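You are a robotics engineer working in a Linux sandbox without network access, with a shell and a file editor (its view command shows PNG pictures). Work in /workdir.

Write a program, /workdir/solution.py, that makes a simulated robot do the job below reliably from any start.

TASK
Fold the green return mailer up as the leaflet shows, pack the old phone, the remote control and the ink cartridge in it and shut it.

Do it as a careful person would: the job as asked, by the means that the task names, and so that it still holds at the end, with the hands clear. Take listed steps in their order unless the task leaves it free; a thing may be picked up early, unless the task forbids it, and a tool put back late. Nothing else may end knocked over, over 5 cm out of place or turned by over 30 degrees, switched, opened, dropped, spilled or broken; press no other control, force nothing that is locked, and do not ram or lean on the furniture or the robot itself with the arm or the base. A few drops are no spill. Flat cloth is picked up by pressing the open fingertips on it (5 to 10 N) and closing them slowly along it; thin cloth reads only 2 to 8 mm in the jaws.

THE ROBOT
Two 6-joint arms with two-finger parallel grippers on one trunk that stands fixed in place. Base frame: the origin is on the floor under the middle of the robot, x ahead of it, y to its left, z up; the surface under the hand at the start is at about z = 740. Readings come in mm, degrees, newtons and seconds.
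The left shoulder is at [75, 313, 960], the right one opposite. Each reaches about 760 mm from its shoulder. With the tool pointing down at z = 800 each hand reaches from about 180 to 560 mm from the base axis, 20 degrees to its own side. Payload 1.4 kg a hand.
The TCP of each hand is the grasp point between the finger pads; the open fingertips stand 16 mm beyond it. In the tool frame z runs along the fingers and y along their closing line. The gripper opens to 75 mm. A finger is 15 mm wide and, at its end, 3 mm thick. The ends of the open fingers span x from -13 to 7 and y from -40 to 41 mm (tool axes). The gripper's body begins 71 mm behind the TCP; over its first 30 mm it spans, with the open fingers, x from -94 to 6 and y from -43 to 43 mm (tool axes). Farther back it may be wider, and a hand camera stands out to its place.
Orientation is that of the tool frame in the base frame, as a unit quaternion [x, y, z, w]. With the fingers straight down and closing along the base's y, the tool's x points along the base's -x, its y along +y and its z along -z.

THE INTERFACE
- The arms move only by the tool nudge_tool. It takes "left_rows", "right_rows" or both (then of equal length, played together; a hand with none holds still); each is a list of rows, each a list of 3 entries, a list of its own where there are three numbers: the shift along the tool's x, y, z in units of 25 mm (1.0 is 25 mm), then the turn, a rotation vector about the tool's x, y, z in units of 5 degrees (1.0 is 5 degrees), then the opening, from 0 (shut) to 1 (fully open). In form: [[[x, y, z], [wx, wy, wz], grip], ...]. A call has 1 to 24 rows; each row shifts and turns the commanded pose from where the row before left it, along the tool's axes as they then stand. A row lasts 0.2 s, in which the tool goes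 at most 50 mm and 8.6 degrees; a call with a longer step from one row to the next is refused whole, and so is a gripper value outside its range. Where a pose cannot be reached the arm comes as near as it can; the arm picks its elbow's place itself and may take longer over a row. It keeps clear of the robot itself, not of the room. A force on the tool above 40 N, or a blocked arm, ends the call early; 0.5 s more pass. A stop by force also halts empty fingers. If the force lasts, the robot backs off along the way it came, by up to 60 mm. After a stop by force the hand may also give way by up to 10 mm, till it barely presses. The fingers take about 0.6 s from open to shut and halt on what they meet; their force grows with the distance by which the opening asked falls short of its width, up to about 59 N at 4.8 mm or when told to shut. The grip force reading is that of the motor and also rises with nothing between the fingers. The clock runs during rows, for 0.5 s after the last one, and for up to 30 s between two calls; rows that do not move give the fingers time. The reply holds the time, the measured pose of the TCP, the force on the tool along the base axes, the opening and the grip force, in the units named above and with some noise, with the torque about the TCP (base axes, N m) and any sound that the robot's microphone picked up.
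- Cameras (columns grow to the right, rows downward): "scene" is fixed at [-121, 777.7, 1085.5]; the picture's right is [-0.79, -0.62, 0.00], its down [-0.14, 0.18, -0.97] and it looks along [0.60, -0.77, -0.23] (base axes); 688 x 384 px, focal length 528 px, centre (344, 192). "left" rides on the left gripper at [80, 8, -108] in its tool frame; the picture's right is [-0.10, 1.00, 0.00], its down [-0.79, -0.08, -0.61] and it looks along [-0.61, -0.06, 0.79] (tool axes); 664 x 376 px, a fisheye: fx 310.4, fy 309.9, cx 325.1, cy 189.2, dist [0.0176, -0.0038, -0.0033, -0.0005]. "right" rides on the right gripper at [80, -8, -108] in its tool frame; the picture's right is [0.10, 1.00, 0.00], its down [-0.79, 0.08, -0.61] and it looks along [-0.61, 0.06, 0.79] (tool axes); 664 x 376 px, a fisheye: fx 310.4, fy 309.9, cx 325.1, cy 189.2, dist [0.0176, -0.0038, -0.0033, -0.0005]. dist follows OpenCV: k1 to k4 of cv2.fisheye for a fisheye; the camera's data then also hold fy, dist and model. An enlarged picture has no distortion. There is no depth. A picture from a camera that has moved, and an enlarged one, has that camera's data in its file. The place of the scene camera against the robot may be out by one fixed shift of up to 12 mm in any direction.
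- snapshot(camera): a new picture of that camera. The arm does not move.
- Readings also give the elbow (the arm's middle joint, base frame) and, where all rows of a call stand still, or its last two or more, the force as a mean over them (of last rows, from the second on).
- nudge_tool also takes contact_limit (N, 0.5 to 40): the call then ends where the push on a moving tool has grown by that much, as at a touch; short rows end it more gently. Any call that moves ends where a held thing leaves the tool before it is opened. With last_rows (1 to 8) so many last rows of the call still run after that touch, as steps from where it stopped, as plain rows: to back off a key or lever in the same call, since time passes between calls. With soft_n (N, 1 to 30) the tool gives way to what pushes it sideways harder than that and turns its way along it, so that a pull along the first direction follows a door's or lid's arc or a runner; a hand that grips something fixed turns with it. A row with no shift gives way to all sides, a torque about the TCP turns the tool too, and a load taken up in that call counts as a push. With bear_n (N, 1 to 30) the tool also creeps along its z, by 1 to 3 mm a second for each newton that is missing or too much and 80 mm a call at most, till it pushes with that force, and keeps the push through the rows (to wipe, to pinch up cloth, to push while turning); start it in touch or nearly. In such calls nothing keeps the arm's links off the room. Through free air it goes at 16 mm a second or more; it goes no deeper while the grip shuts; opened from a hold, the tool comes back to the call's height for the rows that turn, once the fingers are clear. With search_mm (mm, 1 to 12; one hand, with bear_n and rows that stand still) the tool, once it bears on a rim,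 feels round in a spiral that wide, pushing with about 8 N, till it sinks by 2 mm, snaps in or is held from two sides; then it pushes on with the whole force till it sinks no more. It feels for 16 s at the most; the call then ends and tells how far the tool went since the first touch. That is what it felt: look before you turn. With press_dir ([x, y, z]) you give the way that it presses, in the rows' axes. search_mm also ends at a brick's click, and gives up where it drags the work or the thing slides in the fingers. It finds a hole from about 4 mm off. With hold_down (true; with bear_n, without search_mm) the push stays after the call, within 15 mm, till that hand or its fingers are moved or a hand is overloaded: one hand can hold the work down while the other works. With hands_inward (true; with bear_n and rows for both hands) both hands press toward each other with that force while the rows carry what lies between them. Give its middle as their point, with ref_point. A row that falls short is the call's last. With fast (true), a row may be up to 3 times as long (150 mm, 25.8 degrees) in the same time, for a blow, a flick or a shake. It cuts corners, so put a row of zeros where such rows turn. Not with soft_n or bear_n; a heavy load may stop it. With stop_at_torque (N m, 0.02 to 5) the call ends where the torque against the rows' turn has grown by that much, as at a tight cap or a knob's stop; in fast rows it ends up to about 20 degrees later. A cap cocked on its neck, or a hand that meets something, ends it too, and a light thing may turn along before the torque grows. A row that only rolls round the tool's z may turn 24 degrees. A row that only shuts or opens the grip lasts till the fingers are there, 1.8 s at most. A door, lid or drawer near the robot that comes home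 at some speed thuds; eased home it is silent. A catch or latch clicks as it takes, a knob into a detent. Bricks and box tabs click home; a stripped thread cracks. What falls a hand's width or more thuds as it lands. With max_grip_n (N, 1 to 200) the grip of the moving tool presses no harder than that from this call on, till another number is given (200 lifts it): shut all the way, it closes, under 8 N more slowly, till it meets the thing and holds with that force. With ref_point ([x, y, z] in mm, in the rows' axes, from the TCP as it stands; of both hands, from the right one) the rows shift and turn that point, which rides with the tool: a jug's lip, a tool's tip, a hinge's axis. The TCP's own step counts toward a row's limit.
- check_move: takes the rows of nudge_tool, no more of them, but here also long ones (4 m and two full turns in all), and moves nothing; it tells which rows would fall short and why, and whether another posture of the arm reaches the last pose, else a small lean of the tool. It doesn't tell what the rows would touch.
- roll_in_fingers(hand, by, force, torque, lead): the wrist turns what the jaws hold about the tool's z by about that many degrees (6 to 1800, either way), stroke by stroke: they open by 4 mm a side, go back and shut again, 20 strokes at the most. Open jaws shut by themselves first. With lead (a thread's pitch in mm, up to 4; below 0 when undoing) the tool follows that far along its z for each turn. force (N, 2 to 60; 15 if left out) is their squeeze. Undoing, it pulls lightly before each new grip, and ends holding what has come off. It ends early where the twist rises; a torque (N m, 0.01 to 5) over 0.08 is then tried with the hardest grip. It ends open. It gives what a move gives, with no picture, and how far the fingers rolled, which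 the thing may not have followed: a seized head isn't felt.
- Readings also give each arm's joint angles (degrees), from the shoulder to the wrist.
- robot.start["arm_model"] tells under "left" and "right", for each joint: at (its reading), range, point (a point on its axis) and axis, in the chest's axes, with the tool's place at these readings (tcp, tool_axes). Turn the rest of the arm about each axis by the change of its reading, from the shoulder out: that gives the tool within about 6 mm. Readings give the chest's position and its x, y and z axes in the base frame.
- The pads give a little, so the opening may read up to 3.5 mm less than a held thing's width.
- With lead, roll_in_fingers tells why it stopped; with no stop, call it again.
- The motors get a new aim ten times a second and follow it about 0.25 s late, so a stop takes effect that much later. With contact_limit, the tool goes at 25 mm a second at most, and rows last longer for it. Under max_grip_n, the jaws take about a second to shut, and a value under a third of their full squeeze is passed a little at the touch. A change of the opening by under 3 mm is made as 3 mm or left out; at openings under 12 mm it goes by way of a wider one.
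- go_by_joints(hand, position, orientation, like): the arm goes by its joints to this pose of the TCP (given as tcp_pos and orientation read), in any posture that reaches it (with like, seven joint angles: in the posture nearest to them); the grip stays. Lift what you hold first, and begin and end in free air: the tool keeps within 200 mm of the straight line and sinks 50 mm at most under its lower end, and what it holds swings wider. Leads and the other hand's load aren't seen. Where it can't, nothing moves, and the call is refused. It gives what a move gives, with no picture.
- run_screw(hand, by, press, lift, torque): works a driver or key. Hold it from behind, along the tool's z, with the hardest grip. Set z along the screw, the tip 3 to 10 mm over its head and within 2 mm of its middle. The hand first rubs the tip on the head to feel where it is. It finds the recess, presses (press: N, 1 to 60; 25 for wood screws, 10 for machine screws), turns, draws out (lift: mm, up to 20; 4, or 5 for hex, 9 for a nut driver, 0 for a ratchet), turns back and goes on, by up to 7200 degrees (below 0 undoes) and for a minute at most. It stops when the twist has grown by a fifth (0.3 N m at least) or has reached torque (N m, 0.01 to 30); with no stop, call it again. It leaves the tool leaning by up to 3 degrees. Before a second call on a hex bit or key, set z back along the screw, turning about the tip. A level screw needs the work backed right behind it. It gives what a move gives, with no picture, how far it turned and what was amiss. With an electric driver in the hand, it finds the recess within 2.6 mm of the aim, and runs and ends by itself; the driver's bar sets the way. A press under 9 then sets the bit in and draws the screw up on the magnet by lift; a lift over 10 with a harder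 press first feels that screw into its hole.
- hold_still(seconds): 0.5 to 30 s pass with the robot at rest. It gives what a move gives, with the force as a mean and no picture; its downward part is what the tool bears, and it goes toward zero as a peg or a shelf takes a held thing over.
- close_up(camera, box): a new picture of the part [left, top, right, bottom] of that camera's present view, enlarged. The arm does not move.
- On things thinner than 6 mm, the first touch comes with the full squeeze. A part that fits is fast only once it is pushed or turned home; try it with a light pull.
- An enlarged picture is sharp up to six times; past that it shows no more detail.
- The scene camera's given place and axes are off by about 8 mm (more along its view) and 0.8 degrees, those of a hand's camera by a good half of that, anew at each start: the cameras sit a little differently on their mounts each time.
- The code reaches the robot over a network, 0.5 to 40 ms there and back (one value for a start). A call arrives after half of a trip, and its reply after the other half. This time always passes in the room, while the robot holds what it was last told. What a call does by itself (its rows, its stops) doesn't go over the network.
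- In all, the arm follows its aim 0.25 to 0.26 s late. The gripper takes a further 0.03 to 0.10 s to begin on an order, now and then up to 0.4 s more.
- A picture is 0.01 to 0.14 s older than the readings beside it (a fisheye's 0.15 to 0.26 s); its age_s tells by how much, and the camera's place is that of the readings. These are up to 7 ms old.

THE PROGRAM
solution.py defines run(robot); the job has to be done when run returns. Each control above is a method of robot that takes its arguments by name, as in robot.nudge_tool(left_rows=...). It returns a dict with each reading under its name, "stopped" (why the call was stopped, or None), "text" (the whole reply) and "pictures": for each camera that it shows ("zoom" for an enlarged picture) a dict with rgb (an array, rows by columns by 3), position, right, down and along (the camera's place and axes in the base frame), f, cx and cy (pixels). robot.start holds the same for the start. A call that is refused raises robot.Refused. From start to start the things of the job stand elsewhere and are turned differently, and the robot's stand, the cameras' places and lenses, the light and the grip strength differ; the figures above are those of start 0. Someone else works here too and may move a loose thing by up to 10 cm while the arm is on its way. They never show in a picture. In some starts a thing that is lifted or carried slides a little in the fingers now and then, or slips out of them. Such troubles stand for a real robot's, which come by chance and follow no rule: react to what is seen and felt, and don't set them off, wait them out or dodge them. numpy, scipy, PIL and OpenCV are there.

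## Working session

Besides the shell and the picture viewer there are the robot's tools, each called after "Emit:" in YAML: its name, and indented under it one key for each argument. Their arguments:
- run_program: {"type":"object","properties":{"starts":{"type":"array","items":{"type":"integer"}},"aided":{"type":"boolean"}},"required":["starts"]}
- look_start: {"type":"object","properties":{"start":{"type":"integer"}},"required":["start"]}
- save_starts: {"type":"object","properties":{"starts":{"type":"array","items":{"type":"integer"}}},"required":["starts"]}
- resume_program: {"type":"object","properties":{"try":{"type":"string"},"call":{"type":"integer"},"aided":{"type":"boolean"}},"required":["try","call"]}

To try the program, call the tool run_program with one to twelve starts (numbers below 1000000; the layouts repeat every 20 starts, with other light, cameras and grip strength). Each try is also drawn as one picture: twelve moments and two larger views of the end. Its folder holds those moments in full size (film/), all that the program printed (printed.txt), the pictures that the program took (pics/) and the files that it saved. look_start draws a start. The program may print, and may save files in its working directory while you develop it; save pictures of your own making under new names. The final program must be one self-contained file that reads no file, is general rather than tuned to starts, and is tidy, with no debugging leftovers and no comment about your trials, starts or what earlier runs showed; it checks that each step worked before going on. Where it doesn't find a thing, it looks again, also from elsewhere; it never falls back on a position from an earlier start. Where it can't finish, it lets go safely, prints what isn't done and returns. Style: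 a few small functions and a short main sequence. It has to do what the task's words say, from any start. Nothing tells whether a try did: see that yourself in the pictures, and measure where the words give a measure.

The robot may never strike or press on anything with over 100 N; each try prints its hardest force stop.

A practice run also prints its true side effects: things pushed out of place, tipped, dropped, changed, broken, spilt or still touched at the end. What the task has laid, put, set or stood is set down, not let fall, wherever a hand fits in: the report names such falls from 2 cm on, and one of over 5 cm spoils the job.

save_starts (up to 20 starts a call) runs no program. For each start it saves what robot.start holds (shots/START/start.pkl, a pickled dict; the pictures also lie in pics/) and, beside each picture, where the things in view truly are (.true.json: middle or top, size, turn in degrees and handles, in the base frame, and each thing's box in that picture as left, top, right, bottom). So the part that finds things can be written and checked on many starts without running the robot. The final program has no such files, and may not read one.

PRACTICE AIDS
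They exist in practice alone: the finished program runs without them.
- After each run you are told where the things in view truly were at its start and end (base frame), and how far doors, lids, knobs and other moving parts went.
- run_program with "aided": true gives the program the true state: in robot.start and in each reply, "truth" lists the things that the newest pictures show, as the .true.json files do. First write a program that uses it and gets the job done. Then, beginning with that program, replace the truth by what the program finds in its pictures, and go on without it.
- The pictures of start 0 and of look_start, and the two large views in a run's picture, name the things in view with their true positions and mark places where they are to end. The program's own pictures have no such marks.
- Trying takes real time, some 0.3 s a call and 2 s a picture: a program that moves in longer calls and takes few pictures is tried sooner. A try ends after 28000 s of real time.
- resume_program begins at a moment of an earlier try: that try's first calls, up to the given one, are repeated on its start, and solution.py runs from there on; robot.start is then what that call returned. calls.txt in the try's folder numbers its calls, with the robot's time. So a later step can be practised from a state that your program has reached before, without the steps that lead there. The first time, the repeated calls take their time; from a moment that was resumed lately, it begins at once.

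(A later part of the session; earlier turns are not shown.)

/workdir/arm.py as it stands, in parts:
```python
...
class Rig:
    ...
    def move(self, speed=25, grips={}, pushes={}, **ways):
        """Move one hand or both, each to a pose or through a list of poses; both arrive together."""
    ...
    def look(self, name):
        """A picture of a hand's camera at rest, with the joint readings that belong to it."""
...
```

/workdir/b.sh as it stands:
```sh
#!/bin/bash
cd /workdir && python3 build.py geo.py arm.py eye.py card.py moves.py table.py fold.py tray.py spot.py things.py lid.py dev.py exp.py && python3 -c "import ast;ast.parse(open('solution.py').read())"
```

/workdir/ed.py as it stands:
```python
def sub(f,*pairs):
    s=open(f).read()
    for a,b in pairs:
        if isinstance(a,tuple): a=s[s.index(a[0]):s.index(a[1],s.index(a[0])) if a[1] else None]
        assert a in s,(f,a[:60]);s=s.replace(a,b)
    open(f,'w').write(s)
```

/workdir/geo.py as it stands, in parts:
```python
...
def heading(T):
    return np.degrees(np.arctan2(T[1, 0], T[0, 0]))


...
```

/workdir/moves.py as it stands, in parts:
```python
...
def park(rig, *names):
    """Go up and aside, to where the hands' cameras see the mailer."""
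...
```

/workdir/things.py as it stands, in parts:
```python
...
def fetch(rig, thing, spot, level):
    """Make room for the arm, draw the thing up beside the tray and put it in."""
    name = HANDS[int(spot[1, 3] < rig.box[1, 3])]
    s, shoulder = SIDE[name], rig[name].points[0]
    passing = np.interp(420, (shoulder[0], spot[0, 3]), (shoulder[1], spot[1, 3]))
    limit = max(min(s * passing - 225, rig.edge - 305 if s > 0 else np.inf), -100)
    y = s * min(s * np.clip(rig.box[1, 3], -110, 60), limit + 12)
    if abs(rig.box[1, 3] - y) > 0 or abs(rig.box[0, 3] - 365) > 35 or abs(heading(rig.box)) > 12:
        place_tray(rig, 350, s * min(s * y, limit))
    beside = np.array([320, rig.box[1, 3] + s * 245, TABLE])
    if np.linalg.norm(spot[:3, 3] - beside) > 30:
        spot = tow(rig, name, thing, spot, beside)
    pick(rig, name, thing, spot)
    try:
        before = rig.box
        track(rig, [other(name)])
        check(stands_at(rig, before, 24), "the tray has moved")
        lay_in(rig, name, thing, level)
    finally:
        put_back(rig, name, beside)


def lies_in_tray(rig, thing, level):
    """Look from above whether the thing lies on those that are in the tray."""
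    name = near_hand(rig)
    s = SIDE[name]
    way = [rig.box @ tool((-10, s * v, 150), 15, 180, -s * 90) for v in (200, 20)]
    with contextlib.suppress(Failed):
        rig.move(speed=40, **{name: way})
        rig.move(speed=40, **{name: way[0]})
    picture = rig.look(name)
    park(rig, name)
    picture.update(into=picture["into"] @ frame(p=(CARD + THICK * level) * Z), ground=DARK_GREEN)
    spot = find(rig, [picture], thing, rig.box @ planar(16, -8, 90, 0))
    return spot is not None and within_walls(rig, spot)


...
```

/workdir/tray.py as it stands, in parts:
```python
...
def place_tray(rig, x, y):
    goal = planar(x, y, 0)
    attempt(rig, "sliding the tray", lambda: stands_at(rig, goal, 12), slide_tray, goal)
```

```bash
cd /workdir && cat fold.py lid.py exp.py dev.py
```

```text
from table import *
# ---------------------------------------------------------- creasing flaps

PRISE_LEANS = (2.8, 3.5, 2.2, 3.2, 1.8)  # degrees; the hand's true lean is uncertain, so each new go takes another


class Flap:
    """A flap of the blank and the hand that works it from its free edge; H lies in the crease, x outward."""

    def __init__(self, rig, name, part, crease, length, yaw, lean=10, tilt=0):
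        self.rig, self.name, self.arm, self.part = rig, name, rig[name], part
        self.crease, self.length, self.yaw, self.lean, self.tilt = planar(*crease, 0), length, yaw, lean, tilt

    @property
    def H(self):
        return self.rig.box @ self.crease

    def tip(self, x, z, lean, y):
        """The hand with the fingertip that lies y toward the crease from its middle at (x, z)."""
        corner = (6, np.sign(self.yaw) * y, TIP)
        return self.H @ tool((x, 0, z), lean, 0, self.yaw, corner) @ hinge(corner, Y, -self.tilt)

    def pad(self, radius, angle, up=0):
        """The open hand with its outer pad, `up` above the tip, on a point of the flap."""
        x, _, z = rot(Y, -angle) @ X * radius - up * rot(Y, self.lean) @ Z
        return self.tip(x, z, self.lean, -37.5)

    def go(self, speed, way, push=(0, 0, 0), angle=0):
        self.rig.move(speed=speed, pushes={self.name: self.H[:3, :3] @ rot(Y, -angle) @ push}, **{self.name: way})

    def prise(self, top, squeeze):
        """Lift the flat flap: one fingertip bears on the card by the crease while the other pad takes the edge."""
        rig, arm, name = self.rig, self.arm, self.name
        opening = min(75, self.length + 4)
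        foot, lean = self.length + 6 - opening, PRISE_LEANS[rig.tries[self.part] % len(PRISE_LEANS)]
        rig.tries[self.part] += 1

        def bear(angles, force, share):
            arm.pusher = np.array([6, np.sign(self.yaw) * share * arm.width / 2, TIP])
            self.go(8, [self.tip(foot, CARD - 0.5, lean - a, arm.width / 2) for a in angles], -force * Z)

        above = self.tip(foot, CARD, lean, opening / 2)
        approach(rig, opening / 75, **{name: raised(above, 70)})
        self.go(12, raised(above, 6))
        rig.settle(name)
        bear([0, 0, 0], 4, 0)
        bear([0, 0, 0], 15, 0)
        rig.squeeze(name, 20, (opening - 12) / 75)
        foot += 4
        bear([0, 0, 0], 15, 0.7)
        rig.squeeze(name, squeeze, (opening - 28) / 75)
        bear([2, 4, 6], 15, 1)
        bear(np.linspace(10, top, 6), 15, 1)
        check(arm.width > opening - 24, "the flap did not come up")
        self.go(4, raised(arm.goal, 3))
        rig.hold(3, **{name: 1})
        arm.pusher = TIP * Z
        self.go(20, raised(self.pad(self.length + 6, 0), 40))

    def start(self, top, squeeze):
        """Prise the flap up unless it stands open already."""
        if self.rig.angle.get(self.part, 0) < 20:
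            self.prise(top, squeeze)
            self.rig.angle[self.part] = 12
        else:
            approach(self.rig, 1, **{self.name: raised(self.pad(self.length + 6, 0), 80)})

    def carry(self, start, top=70):
        """Put the outer pad behind the edge of the flap, which stands at `start` degrees, and carry it up."""
        up = min(self.length * np.sin(np.radians(start)) - 1, 27)
        self.go(12, frame(p=self.H[:3, 0] * 8) @ self.pad(self.length, start, up))
        self.go(4, self.pad(self.length, start, up), (-4, 0, 0))
        self.go(8, [self.pad(self.length, a, up) for a in np.linspace(min(start + 10, top), top, 5)], (-1.5, 0, 3), top)

    def angle(self):
        """How far the outer fingertip has pushed the flap over, when that is beyond upright."""
        x, _, z = apply(inv(self.H) @ self.arm.pose, (6, -np.sign(self.yaw) * self.arm.width / 2, TIP))
        return np.degrees(np.arctan2(z - CARD / 2, x) + CARD / 2 / np.hypot(x, z)) % 360

    def overfold(self, top, seconds, force, rest):
        """Push the flap far past upright and keep it there, so that it springs back to upright."""
        self.carry(np.clip(self.rig.angle[self.part], 12, 70))
        aim, radius = top - 6, self.length - 12
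        self.go(8, [self.pad(radius, angle) for angle in np.linspace(90, aim, 4)], force * Z, aim)
        for _ in range(5):
            self.rig.hold(1)
            short = top - self.angle()
            if short < 2:
                break
            aim += min(short, 10)
            self.go(8, self.pad(radius, aim), force * Z, aim)
        self.rig.robot.hold_still(seconds=seconds)
        self.rig.angle[self.part] = rest
        lift(self.rig, self.length + 10, self.name)


def pin(rig, name, u, v, lean, force, z=CARD):
    """Hold the mailer down with a hand that leans to its own side; v counts toward that side."""
    s = SIDE[name]
    press(rig, force, **{name: rig.box @ standing((u, s * v, z), lean, s * 90, 0)})


def near_hand(rig):
    return HANDS[int(rig.box[1, 3] < 0)]


def front_wall(rig):
    """Fold the front wall up with the hand that has more room at the trunk."""
    turned = abs(heading(rig.box)) > 10
    flaps = [Flap(rig, name, "front", (-56.5, s * (-28 if turned else 45), 180), 73.2, s * 90, lean=4) for name, s in SIDE.items()]
    flap = max(flaps, key=lambda flap: flap.arm.fk(flap.arm.solve(flap.pad(80, 0), flap.arm.aim)[0])[0, 3])
    helper = other(flap.name)
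    if turned:
        pin(rig, helper, 35, 160, 35, 19)
    flap.start(34, 13)
    if not turned:
        pin(rig, helper, 30, 45, 35, 19)
    flap.overfold(140, 25, 3.5, 83)
    lift(rig, 60, helper)


def back_ear(rig, name):
    s = SIDE[name]
    flap = Flap(rig, name, name + " back ear", (82, s * 95, s * 90), 52, -s * 90,
                tilt=np.interp(-s * rig.box[1, 3], (30, 90), (15, 28)))
    flap.start(34, 8)
    pin(rig, other(name), 5, 50, 25, 17)
    flap.overfold(152, 3, 1.5, 89)
    lift(rig, 60, other(name))


def front_ear(rig, name):
    """Pinch an ear of the standing front wall and turn it far inward with the wrist."""
    s, part = SIDE[name], name + " front ear"
    wall = rig.box @ hinge((-56.5, 0, CARD / 2), Y, rig.angle["front"] - 90)
    crease = np.array([apply(inv(rig.box) @ wall, (-56.5, 0, 42))[0] + 2, s * 95, 42])

    def at(angle, turn=0):
        return rig.box @ hinge(crease, Z, -s * angle) @ tool(crease + s * 32 * Y, yaw=s * (90 - turn))

    pin(rig, other(name), 0, 135, 20, 15)
    approach(rig, 0.55, **{name: raised(at(0, 20), 50)})
    rig.move(speed=12, **{name: at(0, 20)})
    rig.move(speed=4, grips={name: 0.1}, **{name: at(20)})
    rig.squeeze(name, 200)
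    rig.move(speed=12, **{name: [at(angle) for angle in np.linspace(20, 150, 14)]})
    check(rig[name].width > 1.2, "the ear is not in the fingers")
    rig.robot.hold_still(seconds=12)
    rig.move(speed=12, **{name: [at(angle) for angle in np.linspace(150, 88, 7)]})
    rig.hold(2, **{name: 0.3})
    rig.angle[part] = 88
    lift(rig, 60, *HANDS)


def curl(rig, name):
    """Bend both creases of a side so far that its inner wall can be rolled over later."""
    s = SIDE[name]
    flap = Flap(rig, name, name + " inner", (0, s * 174.7, s * 90), 74.7, -s * 90)
    flap.start(38, 9)
    pin(rig, other(name), 0, 0, 20, 17)
    flap.carry(10, 65)
    flap.go(16, [flap.pad(flap.length, 45, 13), flap.pad(flap.length + 12, 25, 13)])
    flap.carry(22, 70)

    def on_inner_wall(outer, inner):
        x, _, z = rot(Y, -outer) @ X * 76.5 + rot(Y, -outer - inner) @ X * 50
        return flap.tip(x - 76.5, z, 15, -37.5)

    way = [on_inner_wall(*angles) for angles in ((5, 75), (15, 80), (30, 85), (45, 95))]
    for pose in way:
        flap.go(8, pose, (-2, 0, 0))
    flap.go(16, [way[2], frame(p=rig.box[:3, 1] * s * 30) @ way[2]])
    rig.angle.update({name + " outer": 26, name + " inner": 32})
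    lift(rig, 60, *HANDS)


def crease_flaps(rig):
    def beyond(part, angle):
        return lambda: rig.angle.get(part, 0) > angle

    attempt(rig, "folding the front wall", beyond("front", 72), front_wall, worked=["front"])
    if abs(heading(rig.box)) > 10:
        place_blank(rig, rig.place)
    for ear, step in (("back ear", back_ear), ("front ear", front_ear)):
        for name in HANDS:
            part = name + " " + ear
            attempt(rig, "folding the " + part, beyond(part, 68), step, name, worked=[part] * (step is back_ear))
    for name in HANDS:
        attempt(rig, "curling the %s side" % name, beyond(name + " outer", 12), curl, name,
                worked=[name + " outer", name + " inner"])
from things import *
# ---------------------------------------------------------------------- lid

LID_HINGE = np.array([57.4, 0, 74.5])
LID = 109.4


def forward(angle):
    """The direction that has turned from upright toward the front by that angle."""
    return rot(Y, -angle) @ Z


def make_room(rig):
    """Bring the open mailer to where both arms reach its lid and keep away from what stands beside the table."""
    if rig.angle.get("lid", 0) < 20:
        place_tray(rig, 364, np.clip(rig.edge - 345, -85, -35))


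def crease_wing(rig, name):
    """While the other hand holds the tuck flap: pinch a wing, turn it with the wrist, and push it on with one finger."""
    make_room(rig)
    s, B, arm = SIDE[name], rig.box, rig[name]
    crease, grasp = np.array([57.4, s * 87, 136]), tool((57.4, s * 135, 136), 62, s * 90, -s * 90)
    finger = np.sign(grasp[0, 1]) * Y

    def at(angle, width=CARD):
        turned = hinge(crease, s * Z, min(angle, 113)) @ grasp
        tip = apply(hinge(crease, s * Z, angle) @ grasp, TIP * Z)
        return B @ frame(p=tip - apply(turned, TIP * Z + finger * (width - CARD) / 2)) @ turned

    def reached():
        rig.hold(1)
        u, v, _ = apply(inv(B) @ arm.pose, TIP * Z + finger * (arm.width - CARD) / 2) - crease
        return np.degrees(np.arctan2(-u, s * v)) % 360

    aside = np.clip(105 + s * B[1, 3], 15, 70)
    pinch(rig, other(name), B @ tool(LID_HINGE + (0, -s * aside, LID + 35), 60, -s * 90, s * 90))
    start = rig.angle.get(name + " wing", 0)
    first = max(start, 28)
    askew = hinge(apply(at(start), TIP * Z), s * Z, first - start) @ at(start)
    approach(rig, 0.55, **{name: askew @ frame(p=-55 * Z)})
    rig.settle(name, within=2, tries=2)
    rig.move(speed=12, **{name: askew})
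    rig.move(speed=4, grips={name: 0.15}, **{name: at(first)})
    rig.squeeze(name, 200)
    check(arm.width > 1.2, "the wing is not in the fingers")
    rig.move(speed=12, **{name: [at(angle) for angle in np.linspace(first + 7, 113, 8)]})
    arm.pusher = TIP * Z + finger * 8.5
    rig.move(speed=5, grips={name: 17 / 75}, **{name: at(120, 17)})
    now, share = reached(), 1
    for _ in range(12):
        rig.move(speed=4, pushes={name: B[:3, :3] @ (share, -s * share / 2, 0)}, **{name: at(min(now + 18, 158), 17)})
        before, now = now, reached()
        if now > 154:
            break
        share = min(1.75, share + 0.25 * (now < before + 8))
    rig.robot.hold_still(seconds=14)
    rig.creased.add(name)
    rig.angle[name + " wing"] = 90
    rig.move(speed=10, pushes={name: 0 * Z}, **{name: [at(angle, 17) for angle in np.linspace(141, 88, 4)]})
    arm.pusher = TIP * Z
    rig.move(speed=15, **{name: arm.goal @ frame(p=-55 * Z)})
    park(rig, name)
    let_go(rig, other(name), 50)


def crease_tuck(rig, name):
    """Pinch the tuck flap and turn it forward with the wrist, while the lid is bent back to add to the angle."""
    s, now = SIDE[name], (rig.angle.get("lid", 0), rig.angle.get("tuck", 0))

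    def at(lid, tuck):
        apex = LID_HINGE + s * 20 * Y + LID * forward(lid)
        return rig.box @ hinge(apex, -Y, lid + tuck) @ tool(apex + 52 * Z, 45, s * 90, -s * 90)

    pin(rig, other(name), -25, 93, 35, 12, 77)
    pinch(rig, name, at(*now), 0.7)
    rig[name].pusher = apply(inv(at(0, 0)) @ rig.box, LID_HINGE + s * 20 * Y + LID * Z)
    rig.move(speed=10, pushes={name: rig.box[:3, :3] @ (1.5, 0, -5)}, **{name: [at(*a) for a in np.linspace(now, (-32, 114), 14)]})
    check(rig[name].width > 1.2, "the tuck flap slipped away")
    rig.robot.hold_still(seconds=12)
    rig.move(speed=12, pushes={name: 0 * Z}, **{name: [at(*a) for a in np.linspace((-32, 114), (8, 62), 8)]})
    rig.angle.update(lid=0, tuck=64)
    let_go(rig, name, 55)
    lift(rig, 40, other(name))


def shut(rig, name):
    """Astride the tuck's crease: bend the tuck in past the front wall, then press the lid down."""
    make_room(rig)
    s, B, reach = SIDE[name], rig.box, 50
    lid, tuck = rig.angle["back"] + rig.angle.get("lid", 0) - 90, rig.angle["tuck"]

    def astride(lid, tuck, width, lean, finger):
        apex = LID_HINGE + (0, s * 10, 0) + LID * forward(lid)
        if finger < 0:
            p = apex + reach * forward(lid + tuck) - 1.4 * forward(lid + tuck + 90)
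        else:
            p = apex - reach * forward(lid) - 1.4 * forward(lid + 90)
        corner = (6, finger * s * width / 2, TIP)
        return B @ tool(p, lean, 180, -s * 90, corner) @ hinge(corner, Y, -np.interp(lid, (60, 90), (58, 25)))

    def go(lid, tuck, width, lean, finger, down):
        rig[name].pusher = np.array([6, (finger > 0) * s * width / 2, TIP])
        rig.move(speed=6, grips={name: width / 75}, pushes={name: -down * Z},
                 **{name: astride(lid, tuck, width, lean, finger)})

    def lean(lid, tuck):
        return np.clip(lid + tuck / 2 - 90, -32, 24)

    inside = lid > 66 and tuck > 75
    first = astride(lid, 90, 75, 3, 1) if inside else astride(lid, tuck, 75, lean(lid, tuck), -1)
    rig.move(speed=35, grips={name: 1}, **{name: [frame(p=B[:3, 1] * s * 50) @ raised(first, 35), raised(first, 20)]})
    rig.move(speed=15, **{name: raised(first, 5)})
    rig.settle(name, within=2, tries=2)
    if not inside:
        go(lid, tuck + 3, 75, lean(lid, tuck), -1, 2)
        way = [(lid + 6, 90), (lid + 12, 100)] if lid < 12 else [(lid + 2, 114)]
        way += [(a, b) for a, b in ((25, 106), (38, 114), (50, 118), (60, 118), (68, 114)) if a > way[-1][0]]
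        for lid, tuck in way:
            go(lid, tuck, min(75, 2 * reach * np.cos(np.radians(tuck / 2)) + 2.4), lean(lid, tuck), -1, 3 + 0.5 * (lid > 20))
            check(gap(rig[name].goal, rig[name].pose)[2] < 16, "the lid does not go down")
    B = frame(p=gap(rig[name].goal, rig[name].pose)[:3] * (1, 1, 0)) @ B
    go(max(lid, 76), 90, 75, 3, 1, 7)
    go(91, 90, 75, -3, 1, 11)
    rig.robot.hold_still(seconds=20)
    rig.angle.update(lid=91, tuck=88)
    lift(rig, 120, name)


def close(rig):
    for name in HANDS:
        wing = name + " wing"
        attempt(rig, "creasing the " + wing, lambda: name in rig.creased and rig.angle[wing] > 62, crease_wing, name, worked=[wing])
    attempt(rig, "creasing the tuck flap", lambda: rig.angle.get("tuck", 0) > 50, crease_tuck, "left", worked=["lid", "tuck"])
    attempt(rig, "shutting the lid", lambda: rig.angle["lid"] > 85, shut, "left", worked=["lid", "tuck"])
    flaps = ["left wing", "right wing", "tuck"]
    track(rig, worked=flaps)
    check(all(rig.angle[part] > 60 for part in flaps), "a flap of the lid is not inside")
def trial(rig):
    if rig.place is None: lay_out(rig)
    if len(rig.latched)<2:
        crease_flaps(rig);build_tray(rig)
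    if 'left wing' not in rig.angle: pack(rig)
    close(rig)
import pickle, glob, os, time, traceback, sys
np.set_printoptions(precision=1, suppress=True, linewidth=220)
def log(*a):
    with open('log.txt','a') as f: print(*a,file=f)
def brief(*a):
    log('##',*a)
import builtins;print_=builtins.print
SHORT={'front wall':'F','back wall':'B','lid':'Lid','tuck flap':'Tuck'}
PART={'front':'F','back':'B','lid':'Lid','tuck':'Tuck'}
for _h in HANDS:
    for _t,_p,_k in(('front ear','front ear','fe'),('back ear','back ear','be'),('outer wall','outer','o'),('wall top','top','t'),('inner wall','inner','i'),('lid wing','wing','w')):
        SHORT[_h+' '+_t]=PART[_h+' '+_p]=_h[0]+_k
def I(v): return '['+' '.join('%d'%round(x) for x in v)+']'
def absorb(rig,reply):
    T=rig.__dict__.setdefault('truth',{})
    for x in reply.get('truth',[]):
        k=x['name'].replace('green return mailer ','')
        if k in SHORT: T[SHORT[k]]=x['now']
        elif k=='green return mailer': T['box']=(*x['centre'],x['yaw']+90,x['tilt'])
        elif k in('old phone','remote control','ink cartridge'): T[k.split()[-1][:4]]=(*x['centre'],x['yaw']+90,x.get('tilt',0))
def changes(rig):
    old=rig.__dict__.setdefault('old',{});ch=[]
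    for k,a in rig.__dict__.get('truth',{}).items():
        if np.abs(np.array(a)-np.array(old.get(k,0))).max()>1.5: ch.append('%s=%s'%(k,I(a) if np.ndim(a) else '%.0f'%a));old[k]=a
    return ' '.join(ch)
def who():
    f=sys._getframe(2);n=[]
    while f:
        c=f.f_code.co_name
        if c not in('play','move','_logged','_track','<module>','run','trial','attempt','go','bear','<lambda>','_survey','send','hold') and f.f_globals is globals(): n.append(c)
        f=f.f_back
    return '<'.join(n[:2])
_send=Rig.send
def _logged(rig,rows,**o):
    try: return _send(rig,rows,**o)
    finally:
        if 'reply' not in rig.__dict__: return
        absorb(rig,rig.reply);s=''
        for h in rows:
            a=rig[h];d=inv(rig.box)[:3,:3]@gap(a.goal,a.pose)[:3]
            s+=' %s%s o%s w%.1f'%(h[0].upper(),I(apply(inv(rig.box)@a.pose,TIP*Z)),I(d),a.width)+(' f%s'%I(a.force) if np.abs(a.push).max()>7 else '')
        snd=[str(v) for k,v in rig.reply.items() if 'sound' in k or 'hear' in k]
        log('%.0f'%rig.reply['time_s'],who()+s,changes(rig),*snd)
        t=[l[:90] for l in rig.reply['text'].split('\n') if ('stopped' in l and 'held thing' not in l) or 'out of reach' in l]
        if t: brief('!',who(),t)
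Rig.send=_logged
_reh=Rig.rehearse
def _rehearsed(rig,orders):
    before={h:[p[0,3] for p,_ in o] for h,o in orders.items()};r=_reh(rig,orders)
    d=max(p[0,3]-x for h,o in orders.items() for (p,_),x in zip(o,before[h]))
    if d>0: log('%.0f'%rig.reply['time_s'] if 'reply' in rig.__dict__ else 0,'shy',d)
    return r
Rig.rehearse=_rehearsed
_look=Rig.look
def _looked(rig,name):
    snap=rig.robot.snapshot
    class R:
        def snapshot(s,**k):
            r=snap(**k);absorb(rig,r);return r
        def __getattr__(s,k): return getattr(rob,k)
    rob,rig.robot=rig.robot,R()
    try: p=_look(rig,name)
    finally: rig.robot=rob
    p['truth']=dict(rig.__dict__.get('truth',{}));rig.__dict__.setdefault('pics',[]).append(p);return p
Rig.look=_looked
def dump(rig,tag,**more):
    rig.n=rig.__dict__.get('n',0)+1
    pics=[{k:v for k,v in p.items() if k!='colours'} for p in rig.__dict__.pop('pics',[])]
    pickle.dump(dict(pics=pics,box=rig.box,angle=dict(rig.angle),off=rig.__dict__.get('off'),**more),open('d%02d_%s.pkl'%(rig.n,tag),'wb'))
def truebox(rig):
    b=rig.truth.get('box');return planar(b[0],b[1],b[3]) if b else rig.box
def mark(rig,name):
    rig.hold()
    d={k:v for k,v in rig.__dict__.items() if k not in('robot','arms','pics')}
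    pickle.dump((d,{h:rig[h].__dict__ for h in HANDS}),open('ck_%s_%.1f.pkl'%(name,rig.reply['time_s']),'wb'))
def restore(robot):
    best=None
    for f in sorted(glob.glob('/workdir/runs/*/ck_*.pkl'),reverse=True):
        if abs(float(f.split('_')[-1][:-4])-robot.start['time_s'])<0.15 and os.path.getsize(f)>0:
            d,arms=pickle.load(open(f,'rb'))
            e=sum(np.abs(np.array(d['reply'][h+'_tcp_pos'])-robot.start[h+'_tcp_pos']).sum() for h in HANDS)
            if best is None or e<best[0]-0.3: best=(e,f,d,arms)
    e,f,d,arms=best;log('restored',f,e)
    rig=Rig.__new__(Rig);rig.creased=set();rig.carried=None;rig.tries=collections.Counter();rig.__dict__.update(d);rig.robot=robot;rig.arms={}
    for h in HANDS:
        rig.arms[h]=Arm.__new__(Arm);rig[h].__dict__.update(arms[h]);rig[h].sent=rig[h].__dict__.get('sent',rig[h].command)
    return rig
_fit=fit_mailer
def fit_mailer(*a,**k):
    r=_fit(*a,**k);fit_mailer.q=r[2];return r
_track=track
def track(rig,hands=HANDS,worked=()):
    before=(rig.box,dict(rig.angle))
    try: _track(rig,hands,worked)
    finally:
        e=gap(rig.__dict__.get('off',np.eye(4))@truebox(rig),rig.box)
        T=rig.__dict__.get('truth',{})
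        ang=' '.join('%s=%.0f/%.0f'%(PART[k],a,T.get(PART[k],np.nan)) for k,a in rig.angle.items() if k in worked or abs(a-T.get(PART[k],a))>4)
        brief('%.0f'%rig.reply['time_s'],who(),I([*rig.box[:2,3],heading(rig.box)]),'e%.1f,%.1f,%.1f q%.2f'%(*e[[0,1,5]],fit_mailer.q),ang)
        dump(rig,'track',before=before,worked=list(worked))
    if len(hands)==2: mark(rig,'t%d'%rig.n)
_cal=calibrate
def calibrate(*a):
    r=_cal(*a);calibrate.m=r[1];calibrate.n=len(a[1]);return r
_survey=survey
def survey(rig,views):
    try: r=_survey(rig,views)
    except Exception: dump(rig,'survey');raise
    rig.off=rig.box@inv(truebox(rig));m=calibrate.m
    brief('survey n%d'%calibrate.n,I([*rig.box[:2,3],heading(rig.box)]),'off',gap(truebox(rig),rig.box)[[0,1,5]],'max %.1f rms %.2f'%(np.abs(m).max(),m[36:].std()),'tips',np.abs(m[-8:]).max().round(1))
    rig.pics=r;dump(rig,'survey',arms={h:rig[h].__dict__ for h in HANDS});mark(rig,'s%d'%rig.n);return r
_plan=plan
def plan(rig,p):
    g=_plan(rig,p);brief('plan',g[0][:2,3],g[1][:2,3],round(heading(g[1])),'edge',rig.edge);return g
_find=find;_like=likeness
def likeness(*a):
    r=_like(*a);likeness.all.append(r[0]);return r
def find(rig,pics,thing,near=None):
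    likeness.all=[];p=_find(rig,pics,thing,near);T=rig.truth;k=thing.split()[-1][:4];o=''
    if p is not None and k in T: e=gap(rig.off@planar(*T[k][:2],T[k][3]),p);o='%s e%.0f,%.0f,%.0f'%(I(p[:2,3]),*e[[0,1,5]])
    brief('things',who()[:6],len(pics),k,'%.2f'%max(likeness.all),o)
    if p is None or 'lies_in' in who(): rig.pics=[{k:v for k,v in p.items() if k!='tones'} for p in pics];dump(rig,'things',edge=rig.edge,thing=thing,who=who())
    rig.pics=[];return p
def print(*a,**k):
    if 'file' in k: return print_(*a,**k)
    brief('SAY',str(a[0]).split('\n')[0][:160])
def scene(rig,p=(0,0,40),size=160):
    c=rig.scene
    P=apply(inv(camera_pose(c)),apply(rig.box,p));x,y=project(c,P);w=size/P[2]*c['f']
    rig.robot.close_up(camera='scene',box=[int(max(0,x-w*1.4)),int(max(0,y-w)),int(min(688,x+w*1.4)),int(min(384,y+w))])
def run(robot):
    try:
        if robot.start['time_s']>1: rig=restore(robot)
        else: rig=Rig(robot);rig.scene={k:v for k,v in robot.start['pictures']['scene'].items() if k!='rgb'};absorb(rig,robot.start)
        trial(rig);brief('END',rig.truth and {k:round(v) for k,v in rig.truth.items() if np.ndim(v)==0})
    except (Failed,robot.Refused) as e: brief('FAILED',str(e)[:200],[(f.name,f.lineno) for f in traceback.extract_tb(e.__traceback__)[2:5]])
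    except Exception as e: brief(traceback.format_exc()[-700:])
def borrow(robot,f):
    d,arms=pickle.load(open(glob.glob('/workdir/runs/'+f)[0],'rb'))
    rig=Rig.__new__(Rig);rig.__dict__.update(d);rig.robot=robot;rig.arms={};rig.old={}
    r=robot.hold_still(seconds=0.5);rig.reply=r;absorb(rig,r)
    for h in HANDS:
        a=rig.arms[h]=Arm.__new__(Arm);a.__dict__.update(arms[h]);a.read(r);a.relax();a.command=a.sent=a.fk(a.q)
    return rig
def recalibrate(rig,run,first,last):
    """errors as the run found them, from its survey pictures"""
    import json
    def load(f):
        p=json.load(open(f[:-4]+'.json'));p['rgb']=cv2.imread(f)[...,::-1].copy();h=f.split('_')[-1][:-4];a=rig[h]
        p['hand']=h;p['q']=a.ik(camera_pose(p)@inv(a.given_mount),a.q,-5)[0];p['into']=inv(rig.camera(p));p['clear']=a.clear;return p
    fs=sorted(glob.glob('/workdir/runs/%s/pics/*.png'%run),key=lambda f:int(os.path.basename(f).split('_')[0]))
    fs=[f for f in fs if first<=int(os.path.basename(f).split('_')[0])<=last]
    g=globals();t,pk=g['tour'],g['park'];old={h:rig[h].errors for h in HANDS}
    g['tour']=lambda rig,h,v:[load(f) for f in fs if h in f[-10:]];g['park']=lambda *a:None
    _survey(rig,None);g['tour'],g['park']=t,pk
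    for h in HANDS: log('derr',h,rig[h].errors-old[h])
    rig.off=rig.box@inv(truebox(rig))
```

```bash
cd /workdir && python3 - <<'E'
from ed import sub
sub('things.py',
('''    y = s * min(s * np.clip(rig.box[1, 3], -110, 60), limit + 12)
    if abs(rig.box[1, 3] - y) > 0 or abs(rig.box[0, 3] - 365) > 35 or abs(heading(rig.box)) > 12:
        place_tray(rig, 350, s * min(s * y, limit))
''','''    x, y = rig.box[:2, 3]
    if s * y > limit + 12 or not -112 < y < 62 or abs(x - 365) > 35 or abs(heading(rig.box)) > 12:
        place_tray(rig, 350, s * min(s * np.clip(y, -100, 50), limit))
'''),
('''        rig.move(speed=40, **{name: way})
        rig.move(speed=40, **{name: way[0]})
    picture = rig.look(name)
    park(rig, name)
''','''        rig.move(speed=40, **{name: way})
    picture = rig.look(name)
    with contextlib.suppress(Failed):
        rig.move(speed=40, **{name: way[0]})
    park(rig, name)
'''))
E
./b.sh && sed -n 108,152p things.py && cat dry.py | head -40
```

```text
def put_back(rig, name, beside):
    """Set a thing that is still in the fingers down on the table."""
    arm = rig[name]
    if arm.grip == 0 and arm.width > 30:
        rig.move(speed=15, **{name: [aloft(arm.goal), tool(beside + 150 * Z), tool(beside + 8 * Z)]})


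def fetch(rig, thing, spot, level):
    """Make room for the arm, draw the thing up beside the tray and put it in."""
    name = HANDS[int(spot[1, 3] < rig.box[1, 3])]
    s, shoulder = SIDE[name], rig[name].points[0]
    passing = np.interp(420, (shoulder[0], spot[0, 3]), (shoulder[1], spot[1, 3]))
    limit = max(min(s * passing - 225, rig.edge - 305 if s > 0 else np.inf), -100)
    x, y = rig.box[:2, 3]
    if s * y > limit + 12 or not -112 < y < 62 or abs(x - 365) > 35 or abs(heading(rig.box)) > 12:
        place_tray(rig, 350, s * min(s * np.clip(y, -100, 50), limit))
    beside = np.array([320, rig.box[1, 3] + s * 245, TABLE])
    if np.linalg.norm(spot[:3, 3] - beside) > 30:
        spot = tow(rig, name, thing, spot, beside)
    pick(rig, name, thing, spot)
    try:
        before = rig.box
        track(rig, [other(name)])
        check(stands_at(rig, before, 24), "the tray has moved")
        lay_in(rig, name, thing, level)
    finally:
        put_back(rig, name, beside)


def lies_in_tray(rig, thing, level):
    """Look from above whether the thing lies on those that are in the tray."""
    name = near_hand(rig)
    s = SIDE[name]
    way = [rig.box @ tool((-10, s * v, 150), 15, 180, -s * 90) for v in (200, 20)]
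    with contextlib.suppress(Failed):
        rig.move(speed=40, **{name: way})
    picture = rig.look(name)
    with contextlib.suppress(Failed):
        rig.move(speed=40, **{name: way[0]})
    park(rig, name)
    picture.update(into=picture["into"] @ frame(p=(CARD + THICK * level) * Z), ground=DARK_GREEN)
    spot = find(rig, [picture], thing, rig.box @ planar(16, -8, 90, 0))
    return spot is not None and within_walls(rig, spot)
from lid import *
import lid,things,tray,fold,table,moves,pickle,glob
PARTS=np.array([(95,0,-115),(108,0,-115),(95,12,-104),(95,-12,-104),(-94,43,-60),(-94,-43,-60),(-94,43,-100),(-94,-43,-100),(6,43,-66),(6,-43,-66),(6,40,16),(6,-40,16)],float)
S=pickle.load(open('shots/5/start.pkl','rb'))
class Bot:
    Refused=KeyError
    def hold_still(self,seconds): pass
class Dry(Rig):
    def __init__(s,box,err=None):
        s.robot=Bot();s.arms={h:Arm(S,h) for h in HANDS};s.heard=['click'];s.box=box;s.minx=999;s.latched=set();s.creased=set();s.edge=400
        s.angle={'front':82,'tuck':68,'lid':0}
        for h in HANDS:
            a=s[h];s.angle.update({h+' outer':28,h+' inner':35})
            if err is not None: a.set_errors(err[h])
            a.q=a.solve(lookout(s,h),a.home)[0];a.relax()
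    def send(s,rows,**o):
        for h,r in rows.items():
            a=s[h];a.q=a.aim;a.width=max(2,a.grip*75)
            for T,_ in r:
                p=apply(T,PARTS);m=(p[:,2]>795)&(p[:,2]<870)
                if m.any(): s.minx=min(s.minx,p[m,0].min())
        s.heard=['click']
    def anchor(s,h): s[h].relax()
    def settle(s,*a,**k): pass
for m in (lid,things,tray,fold,table,moves): m.check=lambda *a:None;m.track=lambda *a,**k:None
lid.make_room=lambda r:None
things.hover=lambda rig,name,thing,spot,grasp:(approach(rig,1,**{name:raised(grasp(spot),60)}),spot)[1]
def test(op,x,y,yaw=0,err=None):
    r=Dry(planar(x,y,yaw),err)
    try: op(r);park(r,*HANDS)
    except Failed as e:
        import traceback;r.why=str(e)+' '+str([(f.name,f.lineno) for f in traceback.extract_tb(e.__traceback__)[2:-2]]);return 'X',r
    return ('p' if r.minx<175 else '.'),r
def tab(name,op,xs=(325,340,355,370,385),ys=(-110,-75,-35,0,40),why=True):
    R=[[test(op,x,y) for x in xs] for y in ys]
    print(name.ljust(10),' | '.join(''.join(c for c,_ in row) for row in R),flush=True)
    if why:
        seen=set()
        for row in R:
            for c,r in row:
```

Emit:
run_program:
  starts: [230,231,233,235,236,237,239,244,248,234,251,255]
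  aided: true

```text
start 230: the program ran to its end; ended at 1445 s after 1521 calls; force stops 0; side effects: none; picture: runs/116_start230/film.png
truly, at the start (base frame, mm): green return mailer middle [329.0, -31.0, 741.0], turned -107.0 degrees; old phone middle [501.0, -300.0, 748.0], turned 172.0 degrees; green return mailer inside top [332.0, -32.0, 743.0], turned -107.0 degrees; remote control middle [564.0, 98.0, 748.0], turned 65.0 degrees; ink cartridge middle [600.0, 306.0, 748.0], turned -106.0 degrees; green return mailer right outer wall middle [289.0, -160.0, 741.0], turned to -0.0 degrees (shut 90.0, open 0.0); green return mailer right wall top middle [277.0, -198.0, 741.0], turned to 0.0 degrees (shut 90.0, open 0.0); green return mailer right back ear middle [381.0, -173.0, 741.0], turned to 0.0 degrees (shut 90.0, open 0.0); green return mailer right inner wall middle [266.0, -235.0, 741.0], turned to 0.0 degrees (shut 90.0, open 0.0); green return mailer right front ear middle [206.0, -119.0, 741.0], turned to -0.0 degrees (shut 90.0, open 0.0); green return mailer back wall middle [418.0, -58.0, 741.0], turned to -0.0 degrees (shut 90.0, open 0.0); green return mailer front wall middle [240.0, -4.0, 741.0], turned to -0.0 degrees (shut 90.0, open 0.0); green return mailer right lid wing middle [471.0, -194.0, 741.0], turned to 0.0 degrees (shut 90.0, open 0.0); green return mailer lid middle [505.0, -85.0, 741.0], turned to -0.0 degrees (shut 90.0, open 0.0); green return mailer left back ear middle [451.0, 57.0, 741.0], turned to 0.0 degrees (shut 90.0, open 0.0); green return mailer left outer wall middle [368.0, 98.0, 741.0], turned to -0.0 degrees (shut 90.0, open 0.0)
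truly, at the end (base frame, mm): green return mailer left wall top middle [362.0, 63.0, 814.0], turned to 92.2 degrees (shut 90.0, open 0.0); green return mailer right wall top middle [368.0, -127.0, 814.0], turned to 91.9 degrees (shut 90.0, open 0.0); green return mailer left outer wall middle [362.0, 67.0, 778.0], turned to 89.6 degrees (shut 90.0, open 0.0); green return mailer right outer wall middle [369.0, -130.0, 778.0], turned to 89.6 degrees (shut 90.0, open 0.0); green return mailer left lid wing middle [364.0, 54.0, 785.0], turned to 92.4 degrees (shut 90.0, open 0.0); green return mailer left inner wall middle [362.0, 60.0, 778.0], turned to 87.2 degrees (shut 90.0, open 0.0); green return mailer right lid wing middle [370.0, -117.0, 785.0], turned to 92.4 degrees (shut 90.0, open 0.0); green return mailer right inner wall middle [368.0, -123.0, 778.0], turned to 87.5 degrees (shut 90.0, open 0.0); green return mailer lid middle [366.0, -32.0, 812.0], turned to 91.4 degrees (shut 90.0, open 0.0); green return mailer front wall middle [308.0, -34.0, 778.0], turned to 89.3 degrees (shut 90.0, open 0.0); green return mailer back wall middle [421.0, -30.0, 778.0], turned to 91.0 degrees (shut 90.0, open 0.0)
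truly, parts that move: green return mailer right outer wall turns from 90 (shut) to 0 (open) degrees: -0 at the start, -0.1 to 90.4 on the way, 89.6 at the end; green return mailer right wall top turns from 90 (shut) to 0 (open) degrees: 0 at the start, -0.6 to 94.9 on the way, 91.9 at the end; green return mailer right back ear turns from 90 (shut) to 0 (open) degrees: 0 at the start, 0 to 151.8 on the way, 89.5 at the end; green return mailer right inner wall turns from 90 (shut) to 0 (open) degrees: 0 at the start, 0 to 135 on the way, 87.5 at the end; green return mailer right front ear turns from 90 (shut) to 0 (open) degrees: -0 at the start, -5.5 to 150.3 on the way, 89.5 at the end; green return mailer back wall turns from 90 (shut) to 0 (open) degrees: -0 at the start, -0.1 to 91.1 on the way, 91 at the end; green return mailer front wall turns from 90 (shut) to 0 (open) degrees: -0 at the start, -0 to 137.7 on the way, 89.3 at the end; green return mailer right lid wing turns from 90 (shut) to 0 (open) degrees: 0 at the start, 0 to 155 on the way, 92.4 at the end

start 231: the program ran to its end; ended at 1501 s after 1604 calls; force stops 0; side effects: none; picture: runs/116_start231/film.png
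truly, at the start (base frame, mm): green return mailer middle [383.0, -56.0, 741.0], turned -125.0 degrees; old phone middle [651.0, -279.0, 748.0], turned -20.0 degrees; green return mailer inside top [386.0, -58.0, 743.0], turned -125.0 degrees; remote control middle [487.0, 238.0, 748.0], turned -98.0 degrees; ink cartridge middle [611.0, 208.0, 748.0], turned -76.0 degrees; green return mailer right outer wall middle [305.0, -166.0, 741.0], turned to -0.0 degrees (shut 90.0, open 0.0); green return mailer right front ear middle [238.0, -101.0, 741.0], turned to -0.0 degrees (shut 90.0, open 0.0); green return mailer right wall top middle [282.0, -198.0, 741.0], turned to 0.0 degrees (shut 90.0, open 0.0); green return mailer front wall middle [307.0, -2.0, 741.0], turned to -0.0 degrees (shut 90.0, open 0.0); green return mailer right back ear middle [388.0, -207.0, 741.0], turned to 0.0 degrees (shut 90.0, open 0.0); green return mailer right inner wall middle [259.0, -230.0, 741.0], turned to 0.0 degrees (shut 90.0, open 0.0); green return mailer back wall middle [459.0, -110.0, 741.0], turned to -0.0 degrees (shut 90.0, open 0.0); green return mailer right lid wing middle [467.0, -255.0, 741.0], turned to 0.0 degrees (shut 90.0, open 0.0); green return mailer left front ear middle [378.0, 95.0, 741.0], turned to -0.0 degrees (shut 90.0, open 0.0); green return mailer left outer wall middle [461.0, 54.0, 741.0], turned to -0.0 degrees (shut 90.0, open 0.0); green return mailer lid middle [533.0, -163.0, 741.0], turned to -0.0 degrees (shut 90.0, open 0.0)
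truly, at the end (base frame, mm): green return mailer left wall top middle [351.0, 64.0, 814.0], turned to 92.7 degrees (shut 90.0, open 0.0); green return mailer right wall top middle [362.0, -126.0, 814.0], turned to 91.8 degrees (shut 90.0, open 0.0); green return mailer left outer wall middle [351.0, 67.0, 778.0], turned to 89.6 degrees (shut 90.0, open 0.0); green return mailer left lid wing middle [353.0, 55.0, 785.0], turned to 91.3 degrees (shut 90.0, open 0.0); green return mailer right outer wall middle [362.0, -129.0, 778.0], turned to 89.6 degrees (shut 90.0, open 0.0); green return mailer left inner wall middle [351.0, 60.0, 778.0], turned to 86.8 degrees (shut 90.0, open 0.0); green return mailer right inner wall middle [362.0, -122.0, 778.0], turned to 87.6 degrees (shut 90.0, open 0.0); green return mailer lid middle [357.0, -31.0, 812.0], turned to 91.4 degrees (shut 90.0, open 0.0); green return mailer front wall middle [300.0, -35.0, 778.0], turned to 89.3 degrees (shut 90.0, open 0.0)
truly, parts that move: green return mailer right outer wall turns from 90 (shut) to 0 (open) degrees: -0 at the start, -0.1 to 90.4 on the way, 89.6 at the end; green return mailer right front ear turns from 90 (shut) to 0 (open) degrees: -0 at the start, -6.3 to 150.9 on the way, 89.5 at the end; green return mailer right wall top turns from 90 (shut) to 0 (open) degrees: 0 at the start, -0.5 to 94.8 on the way, 91.8 at the end; green return mailer front wall turns from 90 (shut) to 0 (open) degrees: -0 at the start, -0 to 138.2 on the way, 89.3 at the end; green return mailer right back ear turns from 90 (shut) to 0 (open) degrees: 0 at the start, 0 to 155.2 on the way, 89.5 at the end; green return mailer right inner wall turns from 90 (shut) to 0 (open) degrees: 0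 at the start, 0 to 134.6 on the way, 87.6 at the end; green return mailer back wall turns from 90 (shut) to 0 (open) degrees: -0 at the start, -0.1 to 91.1 on the way, 91 at the end; green return mailer right lid wing turns from 90 (shut) to 0 (open) degrees: 0 at the start, 0 to 154.1 on the way, 91.9 at the end

start 233: the program ran to its end; ended at 1424 s after 1460 calls; force stops 0; side effects: none; picture: runs/116_start233/film.png
truly, at the start (base frame, mm): green return mailer middle [357.0, -55.0, 741.0], turned -72.0 degrees; old phone middle [597.0, -285.0, 748.0], turned -162.0 degrees; green return mailer inside top [361.0, -54.0, 743.0], turned -72.0 degrees; remote control middle [613.0, 179.0, 748.0], turned 102.0 degrees; ink cartridge middle [744.0, 264.0, 748.0], turned 149.0 degrees; green return mailer right outer wall middle [400.0, -183.0, 741.0], turned to -0.0 degrees (shut 90.0, open 0.0); green return mailer right front ear middle [308.0, -198.0, 741.0], turned to -0.0 degrees (shut 90.0, open 0.0); green return mailer right wall top middle [412.0, -221.0, 741.0], turned to 0.0 degrees (shut 90.0, open 0.0); green return mailer front wall middle [269.0, -85.0, 741.0], turned to -0.0 degrees (shut 90.0, open 0.0); green return mailer right inner wall middle [425.0, -259.0, 741.0], turned to 0.0 degrees (shut 90.0, open 0.0); green return mailer right back ear middle [482.0, -140.0, 741.0], turned to 0.0 degrees (shut 90.0, open 0.0); green return mailer back wall middle [446.0, -26.0, 741.0], turned to -0.0 degrees (shut 90.0, open 0.0); green return mailer right lid wing middle [568.0, -106.0, 741.0], turned to 0.0 degrees (shut 90.0, open 0.0); green return mailer left front ear middle [232.0, 30.0, 741.0], turned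 to -0.0 degrees (shut 90.0, open 0.0); green return mailer lid middle [532.0, 3.0, 741.0], turned to -0.0 degrees (shut 90.0, open 0.0); green return mailer left outer wall middle [315.0, 73.0, 741.0], turned to -0.0 degrees (shut 90.0, open 0.0)
truly, at the end (base frame, mm): green return mailer left wall top middle [346.0, 66.0, 814.0], turned to 92.6 degrees (shut 90.0, open 0.0); green return mailer right wall top middle [361.0, -124.0, 814.0], turned to 91.0 degrees (shut 90.0, open 0.0); green return mailer left outer wall middle [345.0, 69.0, 778.0], turned to 89.6 degrees (shut 90.0, open 0.0); green return mailer left lid wing middle [348.0, 57.0, 785.0], turned to 91.9 degrees (shut 90.0, open 0.0); green return mailer left inner wall middle [346.0, 62.0, 778.0], turned to 86.8 degrees (shut 90.0, open 0.0); green return mailer right outer wall middle [361.0, -127.0, 778.0], turned to 89.6 degrees (shut 90.0, open 0.0); green return mailer right inner wall middle [361.0, -120.0, 778.0], turned to 88.5 degrees (shut 90.0, open 0.0); green return mailer lid middle [354.0, -29.0, 812.0], turned to 91.4 degrees (shut 90.0, open 0.0); green return mailer front wall middle [297.0, -34.0, 778.0], turned to 89.3 degrees (shut 90.0, open 0.0); green return mailer back wall middle [409.0, -25.0, 778.0], turned to 91.0 degrees (shut 90.0, open 0.0)
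truly, parts that move: green return mailer right outer wall turns from 90 (shut) to 0 (open) degrees: -0 at the start, -0.1 to 90.3 on the way, 89.6 at the end; green return mailer right front ear turns from 90 (shut) to 0 (open) degrees: -0 at the start, -7.2 to 150.6 on the way, 89.5 at the end; green return mailer right wall top turns from 90 (shut) to 0 (open) degrees: 0 at the start, -0.6 to 94.2 on the way, 91 at the end; green return mailer front wall turns from 90 (shut) to 0 (open) degrees: -0 at the start, -0 to 138.6 on the way, 89.3 at the end; green return mailer right inner wall turns from 90 (shut) to 0 (open) degrees: 0 at the start, -0.1 to 135.7 on the way, 88.5 at the end; green return mailer right back ear turns from 90 (shut) to 0 (open) degrees: 0 at the start, -0.1 to 152.3 on the way, 89.5 at the end; green return mailer back wall turns from 90 (shut) to 0 (open) degrees: -0 at the start, -0.1 to 91.1 on the way, 91 at the end; green return mailer right lid wing turns from 90 (shut) to 0 (open) degrees: 0 at the start, 0 to 152.1 on the way, 90.7 at the end

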